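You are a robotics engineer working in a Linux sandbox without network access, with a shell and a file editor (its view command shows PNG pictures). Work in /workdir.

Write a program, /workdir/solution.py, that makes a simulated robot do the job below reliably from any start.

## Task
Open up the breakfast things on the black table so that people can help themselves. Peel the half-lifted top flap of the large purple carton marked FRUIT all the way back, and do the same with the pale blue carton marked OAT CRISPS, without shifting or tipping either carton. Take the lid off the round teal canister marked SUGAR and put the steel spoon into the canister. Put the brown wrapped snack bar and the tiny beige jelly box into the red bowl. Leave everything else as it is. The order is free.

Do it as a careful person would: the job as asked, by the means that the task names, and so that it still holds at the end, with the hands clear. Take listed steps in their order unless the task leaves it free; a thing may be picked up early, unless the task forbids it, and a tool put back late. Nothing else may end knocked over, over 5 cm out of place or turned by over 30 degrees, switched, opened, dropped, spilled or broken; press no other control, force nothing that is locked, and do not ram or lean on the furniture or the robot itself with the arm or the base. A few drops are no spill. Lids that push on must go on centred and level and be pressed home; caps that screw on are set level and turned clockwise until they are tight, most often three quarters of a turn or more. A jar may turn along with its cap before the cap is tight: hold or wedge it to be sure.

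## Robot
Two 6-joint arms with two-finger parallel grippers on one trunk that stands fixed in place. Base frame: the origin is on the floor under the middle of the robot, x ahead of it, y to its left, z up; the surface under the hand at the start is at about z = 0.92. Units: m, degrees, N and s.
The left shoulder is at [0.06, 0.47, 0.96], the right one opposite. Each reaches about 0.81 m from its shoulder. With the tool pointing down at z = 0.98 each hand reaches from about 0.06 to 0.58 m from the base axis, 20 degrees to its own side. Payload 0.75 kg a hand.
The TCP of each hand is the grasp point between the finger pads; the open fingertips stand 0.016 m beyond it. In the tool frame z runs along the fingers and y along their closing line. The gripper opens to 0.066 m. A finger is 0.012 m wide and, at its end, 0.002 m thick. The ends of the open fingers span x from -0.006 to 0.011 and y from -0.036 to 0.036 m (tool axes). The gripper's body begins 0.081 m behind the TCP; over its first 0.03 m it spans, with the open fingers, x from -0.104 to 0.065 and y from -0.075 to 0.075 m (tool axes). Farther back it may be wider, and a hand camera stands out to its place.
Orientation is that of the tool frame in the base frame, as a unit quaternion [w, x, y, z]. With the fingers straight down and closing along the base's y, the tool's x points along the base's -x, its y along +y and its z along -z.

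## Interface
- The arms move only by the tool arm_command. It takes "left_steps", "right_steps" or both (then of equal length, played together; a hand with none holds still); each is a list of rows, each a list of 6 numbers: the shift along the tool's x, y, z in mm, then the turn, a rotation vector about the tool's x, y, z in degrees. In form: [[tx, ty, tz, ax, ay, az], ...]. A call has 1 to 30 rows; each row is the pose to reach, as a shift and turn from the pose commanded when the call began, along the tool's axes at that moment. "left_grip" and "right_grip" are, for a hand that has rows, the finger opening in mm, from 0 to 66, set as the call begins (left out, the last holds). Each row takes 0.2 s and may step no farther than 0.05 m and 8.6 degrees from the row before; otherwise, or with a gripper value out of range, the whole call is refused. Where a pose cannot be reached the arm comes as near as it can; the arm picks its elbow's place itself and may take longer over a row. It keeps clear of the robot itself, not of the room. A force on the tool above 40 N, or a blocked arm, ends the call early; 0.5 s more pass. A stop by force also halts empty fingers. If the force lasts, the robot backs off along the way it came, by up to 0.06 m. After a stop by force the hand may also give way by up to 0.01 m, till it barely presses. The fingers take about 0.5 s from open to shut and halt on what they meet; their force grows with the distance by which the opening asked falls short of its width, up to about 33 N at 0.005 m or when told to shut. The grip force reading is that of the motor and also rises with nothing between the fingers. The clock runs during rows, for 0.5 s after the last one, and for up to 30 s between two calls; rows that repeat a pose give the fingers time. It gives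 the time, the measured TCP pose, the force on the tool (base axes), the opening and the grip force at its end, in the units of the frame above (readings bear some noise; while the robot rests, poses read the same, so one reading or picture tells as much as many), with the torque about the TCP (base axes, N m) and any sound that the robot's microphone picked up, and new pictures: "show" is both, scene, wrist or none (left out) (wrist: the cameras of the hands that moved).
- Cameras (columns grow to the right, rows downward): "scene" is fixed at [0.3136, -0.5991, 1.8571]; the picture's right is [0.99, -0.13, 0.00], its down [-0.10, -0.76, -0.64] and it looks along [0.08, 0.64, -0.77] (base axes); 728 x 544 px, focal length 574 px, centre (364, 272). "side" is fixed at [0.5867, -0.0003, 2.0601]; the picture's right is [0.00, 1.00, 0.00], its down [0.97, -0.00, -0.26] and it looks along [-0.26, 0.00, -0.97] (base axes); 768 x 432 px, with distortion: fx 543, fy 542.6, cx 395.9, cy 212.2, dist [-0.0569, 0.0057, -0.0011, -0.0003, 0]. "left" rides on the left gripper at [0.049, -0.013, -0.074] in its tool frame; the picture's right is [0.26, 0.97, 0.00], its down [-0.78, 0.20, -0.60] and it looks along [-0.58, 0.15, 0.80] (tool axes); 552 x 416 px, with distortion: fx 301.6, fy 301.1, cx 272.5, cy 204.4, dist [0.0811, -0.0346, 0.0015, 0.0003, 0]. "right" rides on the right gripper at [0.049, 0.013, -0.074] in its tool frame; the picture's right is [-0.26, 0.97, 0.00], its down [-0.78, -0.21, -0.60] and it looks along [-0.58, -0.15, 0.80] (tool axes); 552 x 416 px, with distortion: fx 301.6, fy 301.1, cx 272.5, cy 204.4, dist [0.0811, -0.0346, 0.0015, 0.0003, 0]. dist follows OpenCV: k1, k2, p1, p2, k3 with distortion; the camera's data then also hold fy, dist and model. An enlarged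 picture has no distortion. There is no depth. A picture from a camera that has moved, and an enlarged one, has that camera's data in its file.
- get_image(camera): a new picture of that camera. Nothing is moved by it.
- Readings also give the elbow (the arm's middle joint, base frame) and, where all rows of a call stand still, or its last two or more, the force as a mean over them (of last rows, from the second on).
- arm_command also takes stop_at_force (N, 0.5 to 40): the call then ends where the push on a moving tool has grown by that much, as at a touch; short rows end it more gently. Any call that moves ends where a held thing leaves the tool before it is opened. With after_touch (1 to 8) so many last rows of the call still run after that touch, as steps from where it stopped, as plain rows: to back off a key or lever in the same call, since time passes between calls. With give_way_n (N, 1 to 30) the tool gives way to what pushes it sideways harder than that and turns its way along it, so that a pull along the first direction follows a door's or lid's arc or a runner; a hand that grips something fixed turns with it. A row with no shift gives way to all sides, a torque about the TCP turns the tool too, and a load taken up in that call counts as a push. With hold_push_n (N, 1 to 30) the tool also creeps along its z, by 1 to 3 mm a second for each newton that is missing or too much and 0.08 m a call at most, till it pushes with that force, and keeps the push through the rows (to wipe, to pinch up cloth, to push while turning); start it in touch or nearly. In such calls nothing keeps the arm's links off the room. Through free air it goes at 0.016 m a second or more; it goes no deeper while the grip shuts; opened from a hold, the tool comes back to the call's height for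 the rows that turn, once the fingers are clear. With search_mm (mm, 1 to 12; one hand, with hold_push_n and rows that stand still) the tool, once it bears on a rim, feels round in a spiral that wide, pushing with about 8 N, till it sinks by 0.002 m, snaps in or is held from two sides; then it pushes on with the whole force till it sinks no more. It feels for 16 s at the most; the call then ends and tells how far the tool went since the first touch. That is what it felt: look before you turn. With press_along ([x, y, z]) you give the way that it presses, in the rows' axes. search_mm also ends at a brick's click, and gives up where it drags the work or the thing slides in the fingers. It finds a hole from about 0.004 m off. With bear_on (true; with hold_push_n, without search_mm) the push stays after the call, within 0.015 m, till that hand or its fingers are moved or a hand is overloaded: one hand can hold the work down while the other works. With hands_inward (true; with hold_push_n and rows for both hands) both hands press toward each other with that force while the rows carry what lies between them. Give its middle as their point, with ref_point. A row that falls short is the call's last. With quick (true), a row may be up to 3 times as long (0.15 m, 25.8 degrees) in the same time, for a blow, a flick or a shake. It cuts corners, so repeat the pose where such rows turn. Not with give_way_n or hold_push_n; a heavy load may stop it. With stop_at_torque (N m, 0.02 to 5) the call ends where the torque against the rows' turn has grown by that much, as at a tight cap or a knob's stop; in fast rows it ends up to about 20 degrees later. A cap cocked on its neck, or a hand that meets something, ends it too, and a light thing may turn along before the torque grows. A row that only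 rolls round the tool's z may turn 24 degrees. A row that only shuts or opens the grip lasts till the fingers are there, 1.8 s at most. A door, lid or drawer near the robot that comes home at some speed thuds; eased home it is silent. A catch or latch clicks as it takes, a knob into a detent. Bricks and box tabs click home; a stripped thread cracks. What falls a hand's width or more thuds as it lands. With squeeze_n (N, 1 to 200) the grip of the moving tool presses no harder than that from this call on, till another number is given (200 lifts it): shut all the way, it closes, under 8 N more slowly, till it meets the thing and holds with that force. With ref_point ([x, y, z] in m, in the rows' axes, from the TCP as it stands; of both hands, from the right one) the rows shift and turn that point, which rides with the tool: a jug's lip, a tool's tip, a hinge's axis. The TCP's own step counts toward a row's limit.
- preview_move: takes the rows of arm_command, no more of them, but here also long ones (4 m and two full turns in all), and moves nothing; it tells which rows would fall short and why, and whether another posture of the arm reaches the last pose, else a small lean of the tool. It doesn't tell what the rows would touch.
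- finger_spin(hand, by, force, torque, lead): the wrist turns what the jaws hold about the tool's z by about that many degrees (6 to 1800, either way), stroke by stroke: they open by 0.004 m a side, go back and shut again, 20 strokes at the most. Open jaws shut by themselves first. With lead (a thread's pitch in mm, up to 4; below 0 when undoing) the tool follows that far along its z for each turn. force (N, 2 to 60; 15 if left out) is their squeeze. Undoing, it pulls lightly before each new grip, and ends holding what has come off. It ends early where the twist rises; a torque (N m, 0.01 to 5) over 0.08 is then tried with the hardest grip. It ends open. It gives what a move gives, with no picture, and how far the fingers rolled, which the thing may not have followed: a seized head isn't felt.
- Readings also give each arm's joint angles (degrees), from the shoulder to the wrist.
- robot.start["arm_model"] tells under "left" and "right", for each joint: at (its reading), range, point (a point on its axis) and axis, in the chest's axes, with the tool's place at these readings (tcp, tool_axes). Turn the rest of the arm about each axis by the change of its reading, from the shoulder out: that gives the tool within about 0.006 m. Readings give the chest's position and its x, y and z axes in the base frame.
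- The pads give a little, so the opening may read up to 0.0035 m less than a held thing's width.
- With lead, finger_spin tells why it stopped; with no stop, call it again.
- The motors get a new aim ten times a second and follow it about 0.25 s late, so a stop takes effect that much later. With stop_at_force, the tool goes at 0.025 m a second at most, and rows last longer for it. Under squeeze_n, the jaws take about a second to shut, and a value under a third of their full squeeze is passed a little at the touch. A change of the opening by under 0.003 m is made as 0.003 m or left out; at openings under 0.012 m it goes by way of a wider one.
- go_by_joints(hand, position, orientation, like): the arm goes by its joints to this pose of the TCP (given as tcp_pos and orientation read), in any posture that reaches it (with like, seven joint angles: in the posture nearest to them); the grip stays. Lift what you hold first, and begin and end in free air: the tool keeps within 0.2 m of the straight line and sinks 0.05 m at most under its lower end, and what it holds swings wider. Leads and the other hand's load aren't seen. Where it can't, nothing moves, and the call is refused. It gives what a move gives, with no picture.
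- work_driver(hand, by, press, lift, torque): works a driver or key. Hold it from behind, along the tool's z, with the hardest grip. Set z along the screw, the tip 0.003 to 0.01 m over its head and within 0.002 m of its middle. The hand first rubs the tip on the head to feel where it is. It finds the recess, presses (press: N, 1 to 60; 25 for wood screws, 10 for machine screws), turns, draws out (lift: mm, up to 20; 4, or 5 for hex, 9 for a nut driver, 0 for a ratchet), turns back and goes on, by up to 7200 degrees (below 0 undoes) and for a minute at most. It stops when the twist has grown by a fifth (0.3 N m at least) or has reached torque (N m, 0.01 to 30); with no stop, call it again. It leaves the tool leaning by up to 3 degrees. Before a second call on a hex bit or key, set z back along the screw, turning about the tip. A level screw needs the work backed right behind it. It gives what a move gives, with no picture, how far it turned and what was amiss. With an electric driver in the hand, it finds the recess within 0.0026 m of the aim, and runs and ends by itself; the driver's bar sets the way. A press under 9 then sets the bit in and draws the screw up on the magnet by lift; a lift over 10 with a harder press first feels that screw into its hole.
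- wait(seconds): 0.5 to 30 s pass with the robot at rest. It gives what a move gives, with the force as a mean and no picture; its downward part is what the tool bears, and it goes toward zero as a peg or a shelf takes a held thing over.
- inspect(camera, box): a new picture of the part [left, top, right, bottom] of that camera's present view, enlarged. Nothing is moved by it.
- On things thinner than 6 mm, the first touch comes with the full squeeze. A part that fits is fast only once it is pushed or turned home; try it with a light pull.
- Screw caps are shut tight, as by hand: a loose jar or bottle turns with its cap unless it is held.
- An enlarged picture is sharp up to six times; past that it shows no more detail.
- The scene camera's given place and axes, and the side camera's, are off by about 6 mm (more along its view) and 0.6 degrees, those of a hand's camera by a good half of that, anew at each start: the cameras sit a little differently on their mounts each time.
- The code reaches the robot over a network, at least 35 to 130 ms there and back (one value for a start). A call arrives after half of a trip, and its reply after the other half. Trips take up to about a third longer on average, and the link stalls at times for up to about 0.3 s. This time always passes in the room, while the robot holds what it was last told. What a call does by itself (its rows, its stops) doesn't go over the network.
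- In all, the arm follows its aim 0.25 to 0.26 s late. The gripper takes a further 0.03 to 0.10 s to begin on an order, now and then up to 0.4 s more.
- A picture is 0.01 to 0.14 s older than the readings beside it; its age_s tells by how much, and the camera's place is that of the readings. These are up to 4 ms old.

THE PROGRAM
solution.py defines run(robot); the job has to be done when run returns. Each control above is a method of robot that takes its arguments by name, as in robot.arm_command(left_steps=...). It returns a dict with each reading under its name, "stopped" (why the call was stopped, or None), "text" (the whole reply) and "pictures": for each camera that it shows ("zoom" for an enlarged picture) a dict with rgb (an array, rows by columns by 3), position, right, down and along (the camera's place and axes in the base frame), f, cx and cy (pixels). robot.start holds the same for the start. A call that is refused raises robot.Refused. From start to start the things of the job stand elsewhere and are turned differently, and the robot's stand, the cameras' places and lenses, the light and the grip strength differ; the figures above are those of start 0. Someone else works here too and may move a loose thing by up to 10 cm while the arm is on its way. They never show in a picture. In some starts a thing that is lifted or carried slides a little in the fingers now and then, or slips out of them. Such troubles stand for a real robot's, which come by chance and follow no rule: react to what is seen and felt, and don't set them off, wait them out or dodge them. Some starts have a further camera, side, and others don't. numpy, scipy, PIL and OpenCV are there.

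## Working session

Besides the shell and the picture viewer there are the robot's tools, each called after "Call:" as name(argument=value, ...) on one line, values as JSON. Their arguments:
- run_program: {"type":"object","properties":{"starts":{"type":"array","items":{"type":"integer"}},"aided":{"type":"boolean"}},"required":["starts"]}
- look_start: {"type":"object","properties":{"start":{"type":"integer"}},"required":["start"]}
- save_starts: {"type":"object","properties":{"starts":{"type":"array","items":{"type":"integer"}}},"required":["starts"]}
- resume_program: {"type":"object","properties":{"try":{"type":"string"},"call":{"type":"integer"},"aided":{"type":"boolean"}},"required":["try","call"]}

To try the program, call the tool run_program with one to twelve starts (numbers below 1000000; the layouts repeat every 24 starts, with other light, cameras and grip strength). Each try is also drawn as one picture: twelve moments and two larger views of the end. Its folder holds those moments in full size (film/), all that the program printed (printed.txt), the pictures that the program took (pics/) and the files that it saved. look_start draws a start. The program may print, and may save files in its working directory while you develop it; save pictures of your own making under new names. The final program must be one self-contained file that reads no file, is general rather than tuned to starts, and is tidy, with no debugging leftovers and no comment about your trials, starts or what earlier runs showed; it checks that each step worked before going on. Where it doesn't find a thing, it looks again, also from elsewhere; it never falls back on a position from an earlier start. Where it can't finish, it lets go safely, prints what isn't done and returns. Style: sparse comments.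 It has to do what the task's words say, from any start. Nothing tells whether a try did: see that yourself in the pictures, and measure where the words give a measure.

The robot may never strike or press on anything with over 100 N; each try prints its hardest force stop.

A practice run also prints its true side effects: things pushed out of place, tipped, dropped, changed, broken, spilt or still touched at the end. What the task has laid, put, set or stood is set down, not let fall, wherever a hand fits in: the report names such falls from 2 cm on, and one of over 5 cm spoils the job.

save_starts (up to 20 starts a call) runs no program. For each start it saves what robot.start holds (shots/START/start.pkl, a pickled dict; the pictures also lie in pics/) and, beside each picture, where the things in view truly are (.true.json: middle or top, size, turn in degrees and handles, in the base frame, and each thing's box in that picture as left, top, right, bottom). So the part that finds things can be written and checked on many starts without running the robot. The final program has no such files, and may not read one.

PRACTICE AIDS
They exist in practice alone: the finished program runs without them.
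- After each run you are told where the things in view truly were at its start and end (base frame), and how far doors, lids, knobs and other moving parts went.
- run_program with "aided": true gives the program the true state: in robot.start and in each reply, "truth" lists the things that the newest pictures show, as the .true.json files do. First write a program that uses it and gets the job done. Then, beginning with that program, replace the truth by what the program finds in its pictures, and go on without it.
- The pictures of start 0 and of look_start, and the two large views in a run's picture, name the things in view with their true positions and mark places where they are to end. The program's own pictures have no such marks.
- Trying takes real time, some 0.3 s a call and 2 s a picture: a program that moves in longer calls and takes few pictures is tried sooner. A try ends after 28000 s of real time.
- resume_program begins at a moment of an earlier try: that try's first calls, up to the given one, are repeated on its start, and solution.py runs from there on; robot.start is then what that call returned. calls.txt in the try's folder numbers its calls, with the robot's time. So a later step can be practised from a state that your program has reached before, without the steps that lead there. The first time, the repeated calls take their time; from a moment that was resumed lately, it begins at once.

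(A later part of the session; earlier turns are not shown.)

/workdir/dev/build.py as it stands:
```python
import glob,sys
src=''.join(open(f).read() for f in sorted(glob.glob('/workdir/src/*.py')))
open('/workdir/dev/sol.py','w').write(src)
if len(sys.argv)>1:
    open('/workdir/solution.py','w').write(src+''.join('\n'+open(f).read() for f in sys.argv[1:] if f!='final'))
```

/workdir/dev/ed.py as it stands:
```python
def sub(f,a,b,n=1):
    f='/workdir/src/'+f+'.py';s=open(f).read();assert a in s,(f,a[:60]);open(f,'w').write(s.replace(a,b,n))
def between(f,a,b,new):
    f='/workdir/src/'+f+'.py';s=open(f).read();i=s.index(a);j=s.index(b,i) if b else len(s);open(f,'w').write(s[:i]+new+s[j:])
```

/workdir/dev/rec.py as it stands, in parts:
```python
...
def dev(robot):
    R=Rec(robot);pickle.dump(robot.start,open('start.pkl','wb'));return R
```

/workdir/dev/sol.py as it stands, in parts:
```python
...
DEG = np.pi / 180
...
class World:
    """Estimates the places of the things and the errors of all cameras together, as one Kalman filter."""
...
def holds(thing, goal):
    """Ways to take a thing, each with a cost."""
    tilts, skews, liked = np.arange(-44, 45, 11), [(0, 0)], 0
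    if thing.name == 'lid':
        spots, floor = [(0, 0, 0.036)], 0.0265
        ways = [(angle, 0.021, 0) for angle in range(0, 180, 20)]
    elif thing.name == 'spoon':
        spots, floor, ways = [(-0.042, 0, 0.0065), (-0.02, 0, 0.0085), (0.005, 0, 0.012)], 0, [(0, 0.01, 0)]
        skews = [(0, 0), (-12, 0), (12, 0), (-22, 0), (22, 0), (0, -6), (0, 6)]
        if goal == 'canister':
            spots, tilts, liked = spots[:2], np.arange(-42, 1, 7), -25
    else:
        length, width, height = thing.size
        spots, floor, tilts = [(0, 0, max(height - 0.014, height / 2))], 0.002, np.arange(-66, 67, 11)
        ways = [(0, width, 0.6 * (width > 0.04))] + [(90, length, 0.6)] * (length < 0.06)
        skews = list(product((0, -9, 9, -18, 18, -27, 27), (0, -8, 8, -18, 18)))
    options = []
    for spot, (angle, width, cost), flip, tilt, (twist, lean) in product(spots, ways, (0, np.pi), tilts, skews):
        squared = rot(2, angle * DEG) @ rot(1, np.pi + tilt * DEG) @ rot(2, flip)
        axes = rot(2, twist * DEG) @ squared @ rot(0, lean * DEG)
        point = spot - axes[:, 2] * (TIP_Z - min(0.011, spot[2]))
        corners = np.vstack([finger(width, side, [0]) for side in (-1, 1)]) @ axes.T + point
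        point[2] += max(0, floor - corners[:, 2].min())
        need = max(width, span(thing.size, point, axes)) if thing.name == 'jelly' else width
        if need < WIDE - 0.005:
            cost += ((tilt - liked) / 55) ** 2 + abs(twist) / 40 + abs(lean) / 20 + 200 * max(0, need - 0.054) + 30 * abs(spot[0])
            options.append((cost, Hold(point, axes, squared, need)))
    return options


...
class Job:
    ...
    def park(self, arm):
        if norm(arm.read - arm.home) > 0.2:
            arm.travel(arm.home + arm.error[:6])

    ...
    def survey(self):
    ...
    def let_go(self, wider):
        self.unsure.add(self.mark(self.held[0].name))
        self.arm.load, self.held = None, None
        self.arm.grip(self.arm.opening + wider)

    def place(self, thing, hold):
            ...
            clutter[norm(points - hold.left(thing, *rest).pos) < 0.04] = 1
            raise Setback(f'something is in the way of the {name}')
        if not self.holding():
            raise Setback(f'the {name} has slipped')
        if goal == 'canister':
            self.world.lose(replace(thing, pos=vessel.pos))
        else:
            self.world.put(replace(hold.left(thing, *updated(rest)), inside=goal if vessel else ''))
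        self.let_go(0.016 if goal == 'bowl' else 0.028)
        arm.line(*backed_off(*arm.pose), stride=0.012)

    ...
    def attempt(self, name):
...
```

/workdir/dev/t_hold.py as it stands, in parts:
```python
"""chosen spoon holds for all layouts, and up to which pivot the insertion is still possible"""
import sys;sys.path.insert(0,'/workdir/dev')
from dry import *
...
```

```bash
cd /workdir && cat > /tmp/e.py <<'E'
import sys;sys.path.insert(0,'/workdir/dev')
from ed import *
sub('h_plan',"[(-0.042, 0, 0.0065), (-0.02, 0, 0.0085), (0.005, 0, 0.012)], 0,","[(-0.045, 0, 0.006), (-0.025, 0, 0.008), (0.005, 0, 0.012)], 0,")
sub('i_job',"self.let_go(0.016 if goal == 'bowl' else 0.028)","self.let_go(0.016 if vessel else 0.028)")
E
python3 /tmp/e.py; python3 dev/build.py final; OMP_NUM_THREADS=1 python3 dev/t_hold.py;  OMP_NUM_THREADS=1 python3 dev/dry.py 2>&1 | awk '{print $NF}' | sort | uniq -c
cat > dev/e16.py <<'E'
def run(robot):
    """dev: lid and spoon only"""
    R=dev(robot);J=Job(R);st=World.spoon_turn
    def tl(): T=R.truth['spoon'];return 't%d'%T.get('tilt',0)
    def s(W,arm,*a):
        r=st(W,arm,*a);print(' turn',round(r/DEG),tl(),arm.opening,R.last.get('left_grasp_force'));return r
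    World.spoon_turn=s
    J.survey();J.attempt('lid');J.attempt('spoon');J.spoon_in or J.attempt('spoon');print(J.spoon_in);J.park(J.arm)
E
python3 dev/build.py dev/rec.py dev/e16.py
```

```text
L 0 l x-29 tilt28 tw12 t7.7 |  0.4  0.4  0.4  0.4  0.4  1.4  inf gaps [14. 13.  9.] pitch46
L 1 l x-30 tilt35 tw0 t2.6 |  0.3  0.2  0.3  0.3  0.3  1.3  inf gaps [10.  8.  6.] pitch61
L 2 l x-30 tilt35 tw0 t2.7 |  0.3  0.2  0.3  0.6  inf  inf  inf gaps [10.  8.  6.] pitch61
L 3 l x-30 tilt35 tw0 t5.9 |  0.3  0.2  0.3  0.3  inf  inf  inf gaps [10.  8.  6.] pitch61
L 4 l x-30 tilt35 tw0 t3.2 |  0.3  0.2  0.3  0.3  inf  inf  inf gaps [10.  8.  6.] pitch61
L 5 l x-27 tilt14 tw6 t6.7 |  0.5  0.5  0.3  0.4  inf  inf  inf gaps [6. 5. 2.] pitch40
L 6 l x-30 tilt35 tw0 t5.3 |  0.3  0.3  0.4  inf  inf  inf  inf gaps [17. 14.  9.] pitch53
L 7 l x-30 tilt42 tw22 t1.9 |  0.3  0.3  inf  inf  inf  inf  inf gaps [21. 16. 12.] pitch60
L 8 l x-27 tilt14 tw0 t7.2 |  0.5  0.5  0.4  inf  inf  inf  inf gaps [6. 4. 2.] pitch40
L 9 l x-27 tilt14 tw12 t2.5 |  0.5  0.5  0.4  0.4  0.4  0.4  inf gaps [6. 4. 2.] pitch40
L10 l x-29 tilt28 tw12 t8.9 |  0.4  0.3  0.4  0.7  inf  inf  inf gaps [14. 13.  9.] pitch46
L11 l x-30 tilt35 tw0 t6.4 |  0.3  0.5  inf  inf  inf  inf  inf gaps [17. 14.  9.] pitch53
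L12 l x-30 tilt35 tw0 t3.3 |  0.3  0.3  0.3  inf  inf  inf  inf gaps [17. 14.  9.] pitch53
L13 l x-27 tilt14 tw22 t7.0 |  0.5  0.5  0.4  0.4  0.4  0.4  inf gaps [6. 4. 1.] pitch40
L14 l x-29 tilt28 tw0 t2.4 |  0.4  0.3  0.8  inf  inf  inf  inf gaps [14. 13. 10.] pitch46
L15 l x-27 tilt14 tw0 t9.6 |  0.5  0.5  0.4  0.4  0.4  0.4  0.8 gaps [6. 4. 2.] pitch40
L16 l x-28 tilt28 tw22 t7.7 |  0.4  0.3  0.6  inf  inf  inf  inf gaps [13. 13.  8.] pitch46
L17 l x-30 tilt35 tw0 t2.1 |  0.2  0.3  inf  inf  inf  inf  inf gaps [17. 14.  9.] pitch53
L18 l x-30 tilt35 tw0 t4.7 |  0.3  0.3  0.3  inf  inf  inf  inf gaps [17. 14.  9.] pitch53
L19 l x-27 tilt14 tw12 t5.4 |  0.5  0.5  0.4  0.4  0.4  0.7  inf gaps [6. 4. 2.] pitch40
L20 l x-29 tilt28 tw0 t6.1 |  0.4  0.2  0.3  0.4  inf  inf  inf gaps [5. 5. 5.] pitch54
L21 l x-28 tilt21 tw12 t8.1 |  0.5  0.4  0.4  0.4  0.5  inf  inf gaps [6. 5. 2.] pitch47
L22 l x-29 tilt35 tw12 t14.0 |  0.3  0.3  0.4  inf  inf  inf  inf gaps [17. 14.  9.] pitch53
L23 l x-29 tilt35 tw12 t5.3 |  0.3  0.3  0.7  inf  inf  inf  inf gaps [17. 14.  9.] pitch53
     24 done.
```

Call:
run_program(starts=[14,10,108,13,8,21], aided=true)

```text
start 14: the program ran to its end; ended at 165 s after 131 calls; force stops 0; side effects: pastry box flap was not taken as far as it goes; oat box flap was not taken as far as it goes; picture: runs/034_start14/film.png
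truly, at the start (base frame, m): pastry box flap middle [0.602, 0.103, 1.13], turned to 39.6 degrees (shut 0.0, open 170.0); oat cereal box flap middle [0.602, -0.147, 1.135], turned to 39.8 degrees (shut 0.0, open 170.0); canister middle [0.425, 0.034, 0.987], turned -165.0 degrees; spoon middle [0.458, 0.192, 0.929], turned -40.0 degrees; snack bar middle [0.437, -0.284, 0.931], turned 100.0 degrees; bowl middle [0.44, -0.117, 0.946], turned -90.0 degrees; jelly box middle [0.505, -0.362, 0.945], turned 65.0 degrees; sponge middle [0.62, -0.545, 0.936]; raisin box middle [0.397, -0.838, 0.987], turned 0.0 degrees; camera power brick middle [0.645, 0.335, 0.935], turned -90.0 degrees; camera mains cord middle [0.466, 0.424, 0.761]; right table drawer middle [0.475, -0.63, 0.781], slid to 0.0 (shut 0.0, open 0.33)
truly, at the end (base frame, m): pastry box flap middle [0.602, 0.103, 1.13], turned to 39.6 degrees (shut 0.0, open 170.0); oat cereal box flap middle [0.602, -0.147, 1.135], turned to 39.8 degrees (shut 0.0, open 170.0); canister middle [0.425, 0.034, 0.987], turned -165.0 degrees; spoon middle [0.438, 0.014, 1.01], turned 119.0 degrees; snack bar middle [0.437, -0.284, 0.931], turned 100.0 degrees; bowl middle [0.44, -0.117, 0.946], turned -90.0 degrees; jelly box middle [0.505, -0.362, 0.945], turned 65.0 degrees; lid middle [0.438, 0.333, 0.942], turned -145.0 degrees; sponge middle [0.62, -0.545, 0.936]; raisin box middle [0.397, -0.838, 0.987], turned 0.0 degrees; camera mains cord middle [0.466, 0.424, 0.761]; camera power brick middle [0.645, 0.335, 0.935], turned -90.0 degrees; right table drawer middle [0.475, -0.63, 0.781], slid to 0.0 (shut 0.0, open 0.33)
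truly, parts that move: pastry box flap turns from 0 (shut) to 170 (open) degrees: 39.6 at the start, 39.6 to 39.6 on the way, 39.6 at the end; oat cereal box flap turns from 0 (shut) to 170 (open) degrees: 39.8 at the start, 39.8 to 39.8 on the way, 39.8 at the end; right table drawer slides from 0 (shut) to 330 (open) mm: 0 at the start, 0 to 0 on the way, 0 at the end; left table drawer slides from 0 (shut) to 330 (open) mm: 0 at the start, 0 to 0 on the way, 0 at the end
 turn 0 t87 0.0084 None
True

start 10: the program ran to its end; ended at 208 s after 149 calls; force stops 0; side effects: pastry box flap was not taken as far as it goes; oat box flap was not taken as far as it goes; picture: runs/034_start10/film.png
truly, at the start (base frame, m): pastry box flap middle [0.552, 0.099, 1.13], turned to 39.6 degrees (shut 0.0, open 170.0); oat cereal box flap middle [0.552, -0.151, 1.135], turned to 39.8 degrees (shut 0.0, open 170.0); canister middle [0.362, 0.041, 0.987], turned 130.0 degrees; spoon middle [0.342, 0.276, 0.929], turned 158.0 degrees; snack bar middle [0.378, -0.337, 0.931], turned -118.0 degrees; bowl middle [0.362, -0.144, 0.946], turned 98.0 degrees; jelly box middle [0.6, -0.306, 0.945], turned -18.0 degrees; raisin box middle [0.347, -0.688, 0.987], turned 0.0 degrees; can of soup middle [0.478, -0.69, 0.975], turned -70.0 degrees; sponge middle [0.57, -0.395, 0.936]; shortbread box middle [0.583, -0.575, 0.957], turned -87.0 degrees; camera power brick middle [0.595, 0.485, 0.935], turned -90.0 degrees; rice cake box middle [0.365, -0.816, 1.005], turned -96.0 degrees; right table drawer middle [0.425, -0.48, 0.781], slid to 0.0 (shut 0.0, open 0.33); pastry pack middle [0.539, 0.153, 0.994], turned -90.0 degrees; camera mains cord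 middle [0.416, 0.574, 0.761]
truly, at the end (base frame, m): pastry box flap middle [0.552, 0.099, 1.13], turned to 39.6 degrees (shut 0.0, open 170.0); oat cereal box flap middle [0.552, -0.151, 1.135], turned to 39.8 degrees (shut 0.0, open 170.0); canister middle [0.362, 0.041, 0.987], turned 130.0 degrees; spoon middle [0.37, 0.022, 1.009], turned 127.0 degrees; snack bar middle [0.378, -0.337, 0.931], turned -118.0 degrees; bowl middle [0.362, -0.144, 0.946], turned 98.0 degrees; jelly box middle [0.6, -0.306, 0.945], turned -18.0 degrees; raisin box middle [0.347, -0.688, 0.987], turned 0.0 degrees; lid middle [0.48, 0.357, 0.942], turned 170.0 degrees; can of soup middle [0.478, -0.69, 0.975], turned -70.0 degrees; sponge middle [0.57, -0.395, 0.936]; shortbread box middle [0.583, -0.575, 0.957], turned -87.0 degrees; camera power brick middle [0.595, 0.485, 0.935], turned -90.0 degrees; rice cake box middle [0.365, -0.816, 1.005], turned -96.0 degrees; right table drawer middle [0.425, -0.48, 0.781], slid to 0.0 (shut 0.0, open 0.33); pastry pack middle [0.539, 0.153, 0.994], turned -90.0 degrees
truly, parts that move: pastry box flap turns from 0 (shut) to 170 (open) degrees: 39.6 at the start, 39.6 to 39.6 on the way, 39.6 at the end; oat cereal box flap turns from 0 (shut) to 170 (open) degrees: 39.8 at the start, 39.8 to 39.8 on the way, 39.8 at the end; right table drawer slides from 0 (shut) to 330 (open) mm: 0 at the start, 0 to 0 on the way, 0 at the end; left table drawer slides from 0 (shut) to 330 (open) mm: 0 at the start, 0 to 0 on the way, 0 at the end
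Setback: the spoon has moved
 turn 0 t87 0.0087 None
True

start 108: the program ran to its end; ended at 156 s after 130 calls; force stops 0; side effects: pastry box flap was not taken as far as it goes; oat box flap was not taken as far as it goes; picture: runs/034_start108/film.png
truly, at the start (base frame, m): pastry box flap middle [0.569, 0.13, 1.13], turned to 39.6 degrees (shut 0.0, open 170.0); oat cereal box flap middle [0.569, -0.12, 1.135], turned to 39.8 degrees (shut 0.0, open 170.0); canister middle [0.369, 0.059, 0.987], turned -79.0 degrees; spoon middle [0.379, 0.319, 0.929], turned -115.0 degrees; snack bar middle [0.382, -0.261, 0.931], turned -106.0 degrees; bowl middle [0.381, -0.096, 0.946], turned 94.0 degrees; jelly box middle [0.49, -0.304, 0.945], turned -10.0 degrees; raisin box middle [0.397, -0.738, 0.987], turned 0.0 degrees; sponge middle [0.62, -0.445, 0.936]; can of soup middle [0.528, -0.74, 0.975], turned -70.0 degrees; camera power brick middle [0.645, 0.435, 0.935], turned -90.0 degrees; shortbread box middle [0.633, -0.625, 0.957], turned -87.0 degrees; right table drawer middle [0.475, -0.53, 0.781], slid to 0.0 (shut 0.0, open 0.33); lid middle [0.369, 0.059, 1.063], turned -79.0 degrees; pastry pack middle [0.578, 0.184, 0.994], turned -90.0 degrees; camera mains cord middle [0.466, 0.524, 0.761]
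truly, at the end (base frame, m): pastry box flap middle [0.569, 0.13, 1.13], turned to 39.6 degrees (shut 0.0, open 170.0); oat cereal box flap middle [0.569, -0.12, 1.135], turned to 39.8 degrees (shut 0.0, open 170.0); canister middle [0.369, 0.059, 0.987], turned -79.0 degrees; spoon middle [0.38, 0.039, 1.01], turned 121.0 degrees; snack bar middle [0.382, -0.261, 0.931], turned -106.0 degrees; bowl middle [0.381, -0.096, 0.946], turned 94.0 degrees; jelly box middle [0.49, -0.304, 0.945], turned -10.0 degrees; raisin box middle [0.397, -0.738, 0.987], turned 0.0 degrees; lid middle [0.538, 0.325, 0.942], turned -39.0 degrees; sponge middle [0.62, -0.445, 0.936]; can of soup middle [0.528, -0.74, 0.975], turned -70.0 degrees; camera power brick middle [0.645, 0.435, 0.935], turned -90.0 degrees; shortbread box middle [0.633, -0.625, 0.957], turned -87.0 degrees; right table drawer middle [0.475, -0.53, 0.781], slid to 0.0 (shut 0.0, open 0.33); pastry pack middle [0.578, 0.184, 0.994], turned -90.0 degrees; camera mains cord middle [0.466, 0.524, 0.761]
truly, parts that move: pastry box flap turns from 0 (shut) to 170 (open) degrees: 39.6 at the start, 39.6 to 39.6 on the way, 39.6 at the end; oat cereal box flap turns from 0 (shut) to 170 (open) degrees: 39.8 at the start, 39.8 to 39.8 on the way, 39.8 at the end; right table drawer slides from 0 (shut) to 330 (open) mm: 0 at the start, 0 to 0 on the way, 0 at the end; left table drawer slides from 0 (shut) to 330 (open) mm: 0 at the start, 0 to 0 on the way, 0 at the end
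 turn 0 t86 0.0081 None
True

start 13: the program ran to its end; ended at 185 s after 136 calls; force stops 0; side effects: pastry box flap was not taken as far as it goes; oat box flap was not taken as far as it goes; picture: runs/034_start13/film.png
truly, at the start (base frame, m): pastry box flap middle [0.552, 0.127, 1.13], turned to 39.6 degrees (shut 0.0, open 170.0); oat cereal box flap middle [0.552, -0.123, 1.135], turned to 39.8 degrees (shut 0.0, open 170.0); canister middle [0.334, 0.085, 0.987], turned 7.0 degrees; spoon middle [0.388, 0.254, 0.929], turned 86.0 degrees; snack bar middle [0.339, -0.218, 0.931], turned 15.0 degrees; bowl middle [0.39, -0.093, 0.946], turned -90.0 degrees; jelly box middle [0.45, -0.263, 0.945], turned -94.0 degrees; sponge middle [0.57, -0.495, 0.936]; raisin box middle [0.347, -0.788, 0.987], turned 0.0 degrees; camera power brick middle [0.595, 0.385, 0.935], turned -90.0 degrees; lid middle [0.334, 0.085, 1.063], turned 7.0 degrees; shortbread box middle [0.583, -0.675, 0.957], turned -87.0 degrees; can of soup middle [0.478, -0.79, 0.975], turned -70.0 degrees; pastry pack middle [0.539, 0.181, 0.994], turned -90.0 degrees; right table drawer middle [0.425, -0.58, 0.781], slid to 0.0 (shut 0.0, open 0.33); camera mains cord middle [0.416, 0.474, 0.761]
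truly, at the end (base frame, m): pastry box flap middle [0.552, 0.127, 1.13], turned to 39.6 degrees (shut 0.0, open 170.0); oat cereal box flap middle [0.552, -0.123, 1.135], turned to 39.8 degrees (shut 0.0, open 170.0); canister middle [0.334, 0.086, 0.987], turned 7.0 degrees; spoon middle [0.346, 0.075, 1.008], turned 98.0 degrees; snack bar middle [0.339, -0.218, 0.931], turned 15.0 degrees; bowl middle [0.39, -0.093, 0.946], turned -90.0 degrees; jelly box middle [0.45, -0.263, 0.945], turned -94.0 degrees; lid middle [0.481, 0.304, 0.942], turned 47.0 degrees; sponge middle [0.57, -0.495, 0.936]; raisin box middle [0.347, -0.788, 0.987], turned 0.0 degrees; camera power brick middle [0.595, 0.385, 0.935], turned -90.0 degrees; shortbread box middle [0.583, -0.675, 0.957], turned -87.0 degrees; pastry pack middle [0.539, 0.181, 0.994], turned -90.0 degrees; can of soup middle [0.478, -0.79, 0.975], turned -70.0 degrees; camera mains cord middle [0.416, 0.474, 0.761]; right table drawer middle [0.425, -0.58, 0.781], slid to 0.0 (shut 0.0, open 0.33)
truly, parts that move: pastry box flap turns from 0 (shut) to 170 (open) degrees: 39.6 at the start, 39.6 to 39.6 on the way, 39.6 at the end; oat cereal box flap turns from 0 (shut) to 170 (open) degrees: 39.8 at the start, 39.8 to 39.8 on the way, 39.8 at the end; right table drawer slides from 0 (shut) to 330 (open) mm: 0 at the start, 0 to 0 on the way, 0 at the end; left table drawer slides from 0 (shut) to 330 (open) mm: 0 at the start, 0 to 0 on the way, 0 at the end
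 turn 0 t100 0.0014 None
True

start 8: the program ran to its end; ended at 172 s after 128 calls; force stops 0; side effects: pastry box flap was not taken as far as it goes; oat box flap was not taken as far as it goes; picture: runs/034_start8/film.png
truly, at the start (base frame, m): pastry box flap middle [0.552, 0.064, 1.13], turned to 39.6 degrees (shut 0.0, open 170.0); oat cereal box flap middle [0.552, -0.186, 1.135], turned to 39.8 degrees (shut 0.0, open 170.0); canister middle [0.435, 0.001, 0.987], turned 7.0 degrees; spoon middle [0.353, 0.143, 0.929], turned -179.0 degrees; snack bar middle [0.38, -0.296, 0.931], turned 0.0 degrees; bowl middle [0.352, -0.185, 0.946], turned 7.0 degrees; jelly box middle [0.41, -0.389, 0.945], turned 82.0 degrees; raisin box middle [0.347, -0.688, 0.987], turned 0.0 degrees; can of soup middle [0.478, -0.69, 0.975], turned -70.0 degrees; sponge middle [0.57, -0.395, 0.936]; shortbread box middle [0.583, -0.575, 0.957], turned -87.0 degrees; camera power brick middle [0.595, 0.485, 0.935], turned -90.0 degrees; rice cake box middle [0.365, -0.816, 1.005], turned -96.0 degrees; right table drawer middle [0.425, -0.48, 0.781], slid to 0.0 (shut 0.0, open 0.33); oat cereal box middle [0.55, -0.186, 1.019], turned -90.0 degrees; camera mains cord middle [0.416, 0.574, 0.761]
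truly, at the end (base frame, m): pastry box flap middle [0.552, 0.064, 1.13], turned to 39.6 degrees (shut 0.0, open 170.0); oat cereal box flap middle [0.552, -0.186, 1.135], turned to 39.8 degrees (shut 0.0, open 170.0); canister middle [0.436, 0.002, 0.987], turned 7.0 degrees; spoon middle [0.454, -0.015, 1.01], turned 136.0 degrees; snack bar middle [0.38, -0.296, 0.931], turned 0.0 degrees; bowl middle [0.352, -0.185, 0.946], turned 7.0 degrees; jelly box middle [0.41, -0.389, 0.945], turned 82.0 degrees; raisin box middle [0.347, -0.688, 0.987], turned 0.0 degrees; lid middle [0.371, 0.273, 0.942], turned 27.0 degrees; can of soup middle [0.478, -0.69, 0.975], turned -70.0 degrees; sponge middle [0.57, -0.395, 0.936]; shortbread box middle [0.583, -0.575, 0.957], turned -87.0 degrees; camera power brick middle [0.595, 0.485, 0.935], turned -90.0 degrees; rice cake box middle [0.365, -0.816, 1.005], turned -96.0 degrees; right table drawer middle [0.425, -0.48, 0.781], slid to 0.0 (shut 0.0, open 0.33); oat cereal box middle [0.55, -0.186, 1.019], turned -90.0 degrees
truly, parts that move: pastry box flap turns from 0 (shut) to 170 (open) degrees: 39.6 at the start, 39.6 to 39.6 on the way, 39.6 at the end; oat cereal box flap turns from 0 (shut) to 170 (open) degrees: 39.8 at the start, 39.8 to 39.8 on the way, 39.8 at the end; right table drawer slides from 0 (shut) to 330 (open) mm: 0 at the start, 0 to 0 on the way, 0 at the end; left table drawer slides from 0 (shut) to 330 (open) mm: 0 at the start, 0 to 0 on the way, 0 at the end
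 turn 0 t87 0.0086 None
True

start 21: the program ran to its end; ended at 198 s after 140 calls; force stops 0; side effects: pastry box flap was not taken as far as it goes; oat box flap was not taken as far as it goes; picture: runs/034_start21/film.png
truly, at the start (base frame, m): pastry box flap middle [0.602, 0.149, 1.13], turned to 39.6 degrees (shut 0.0, open 170.0); oat cereal box flap middle [0.602, -0.101, 1.135], turned to 39.8 degrees (shut 0.0, open 170.0); canister middle [0.385, 0.081, 0.987], turned 176.0 degrees; spoon middle [0.4, 0.25, 0.929], turned 153.0 degrees; snack bar middle [0.397, -0.324, 0.931], turned 137.0 degrees; bowl middle [0.446, -0.09, 0.946], turned -167.0 degrees; jelly box middle [0.671, -0.203, 0.945], turned 8.0 degrees; sponge middle [0.62, -0.545, 0.936]; lid middle [0.385, 0.081, 1.063], turned 176.0 degrees; raisin box middle [0.397, -0.838, 0.987], turned 0.0 degrees; pastry pack middle [0.589, 0.203, 0.994], turned -90.0 degrees; camera power brick middle [0.645, 0.335, 0.935], turned -90.0 degrees; camera mains cord middle [0.466, 0.424, 0.761]; right table drawer middle [0.475, -0.63, 0.781], slid to 0.0 (shut 0.0, open 0.33)
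truly, at the end (base frame, m): pastry box flap middle [0.602, 0.149, 1.13], turned to 39.6 degrees (shut 0.0, open 170.0); oat cereal box flap middle [0.602, -0.101, 1.135], turned to 39.8 degrees (shut 0.0, open 170.0); canister middle [0.385, 0.081, 0.987], turned 176.0 degrees; spoon middle [0.398, 0.062, 1.01], turned 115.0 degrees; snack bar middle [0.397, -0.324, 0.931], turned 137.0 degrees; bowl middle [0.446, -0.09, 0.946], turned -167.0 degrees; jelly box middle [0.671, -0.203, 0.945], turned 8.0 degrees; lid middle [0.44, 0.342, 0.942], turned -164.0 degrees; sponge middle [0.62, -0.545, 0.936]; raisin box middle [0.397, -0.838, 0.987], turned 0.0 degrees; pastry pack middle [0.589, 0.203, 0.994], turned -90.0 degrees; camera power brick middle [0.645, 0.335, 0.935], turned -90.0 degrees; camera mains cord middle [0.466, 0.424, 0.761]; right table drawer middle [0.475, -0.63, 0.781], slid to 0.0 (shut 0.0, open 0.33)
truly, parts that move: pastry box flap turns from 0 (shut) to 170 (open) degrees: 39.6 at the start, 39.6 to 39.6 on the way, 39.6 at the end; oat cereal box flap turns from 0 (shut) to 170 (open) degrees: 39.8 at the start, 39.8 to 39.8 on the way, 39.8 at the end; right table drawer slides from 0 (shut) to 330 (open) mm: 0 at the start, 0 to 0 on the way, 0 at the end; left table drawer slides from 0 (shut) to 330 (open) mm: 0 at the start, 0 to 0 on the way, 0 at the end
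 turn 0 t87 0.0081 None
True
```

```bash
cd /workdir && python3 dev/build.py final && cp solution.py dev/final_v2.py && python3 -m py_compile solution.py && wc solution.py && grep -n "open(\|pickle\|truth\|import" solution.py
```

```text
 1692 10244 85637 solution.py
2:from copy import copy
3:from dataclasses import dataclass, replace
4:from itertools import product
6:import cv2
7:import numpy as np
8:from scipy import ndimage
9:from scipy.spatial.transform import Rotation
```

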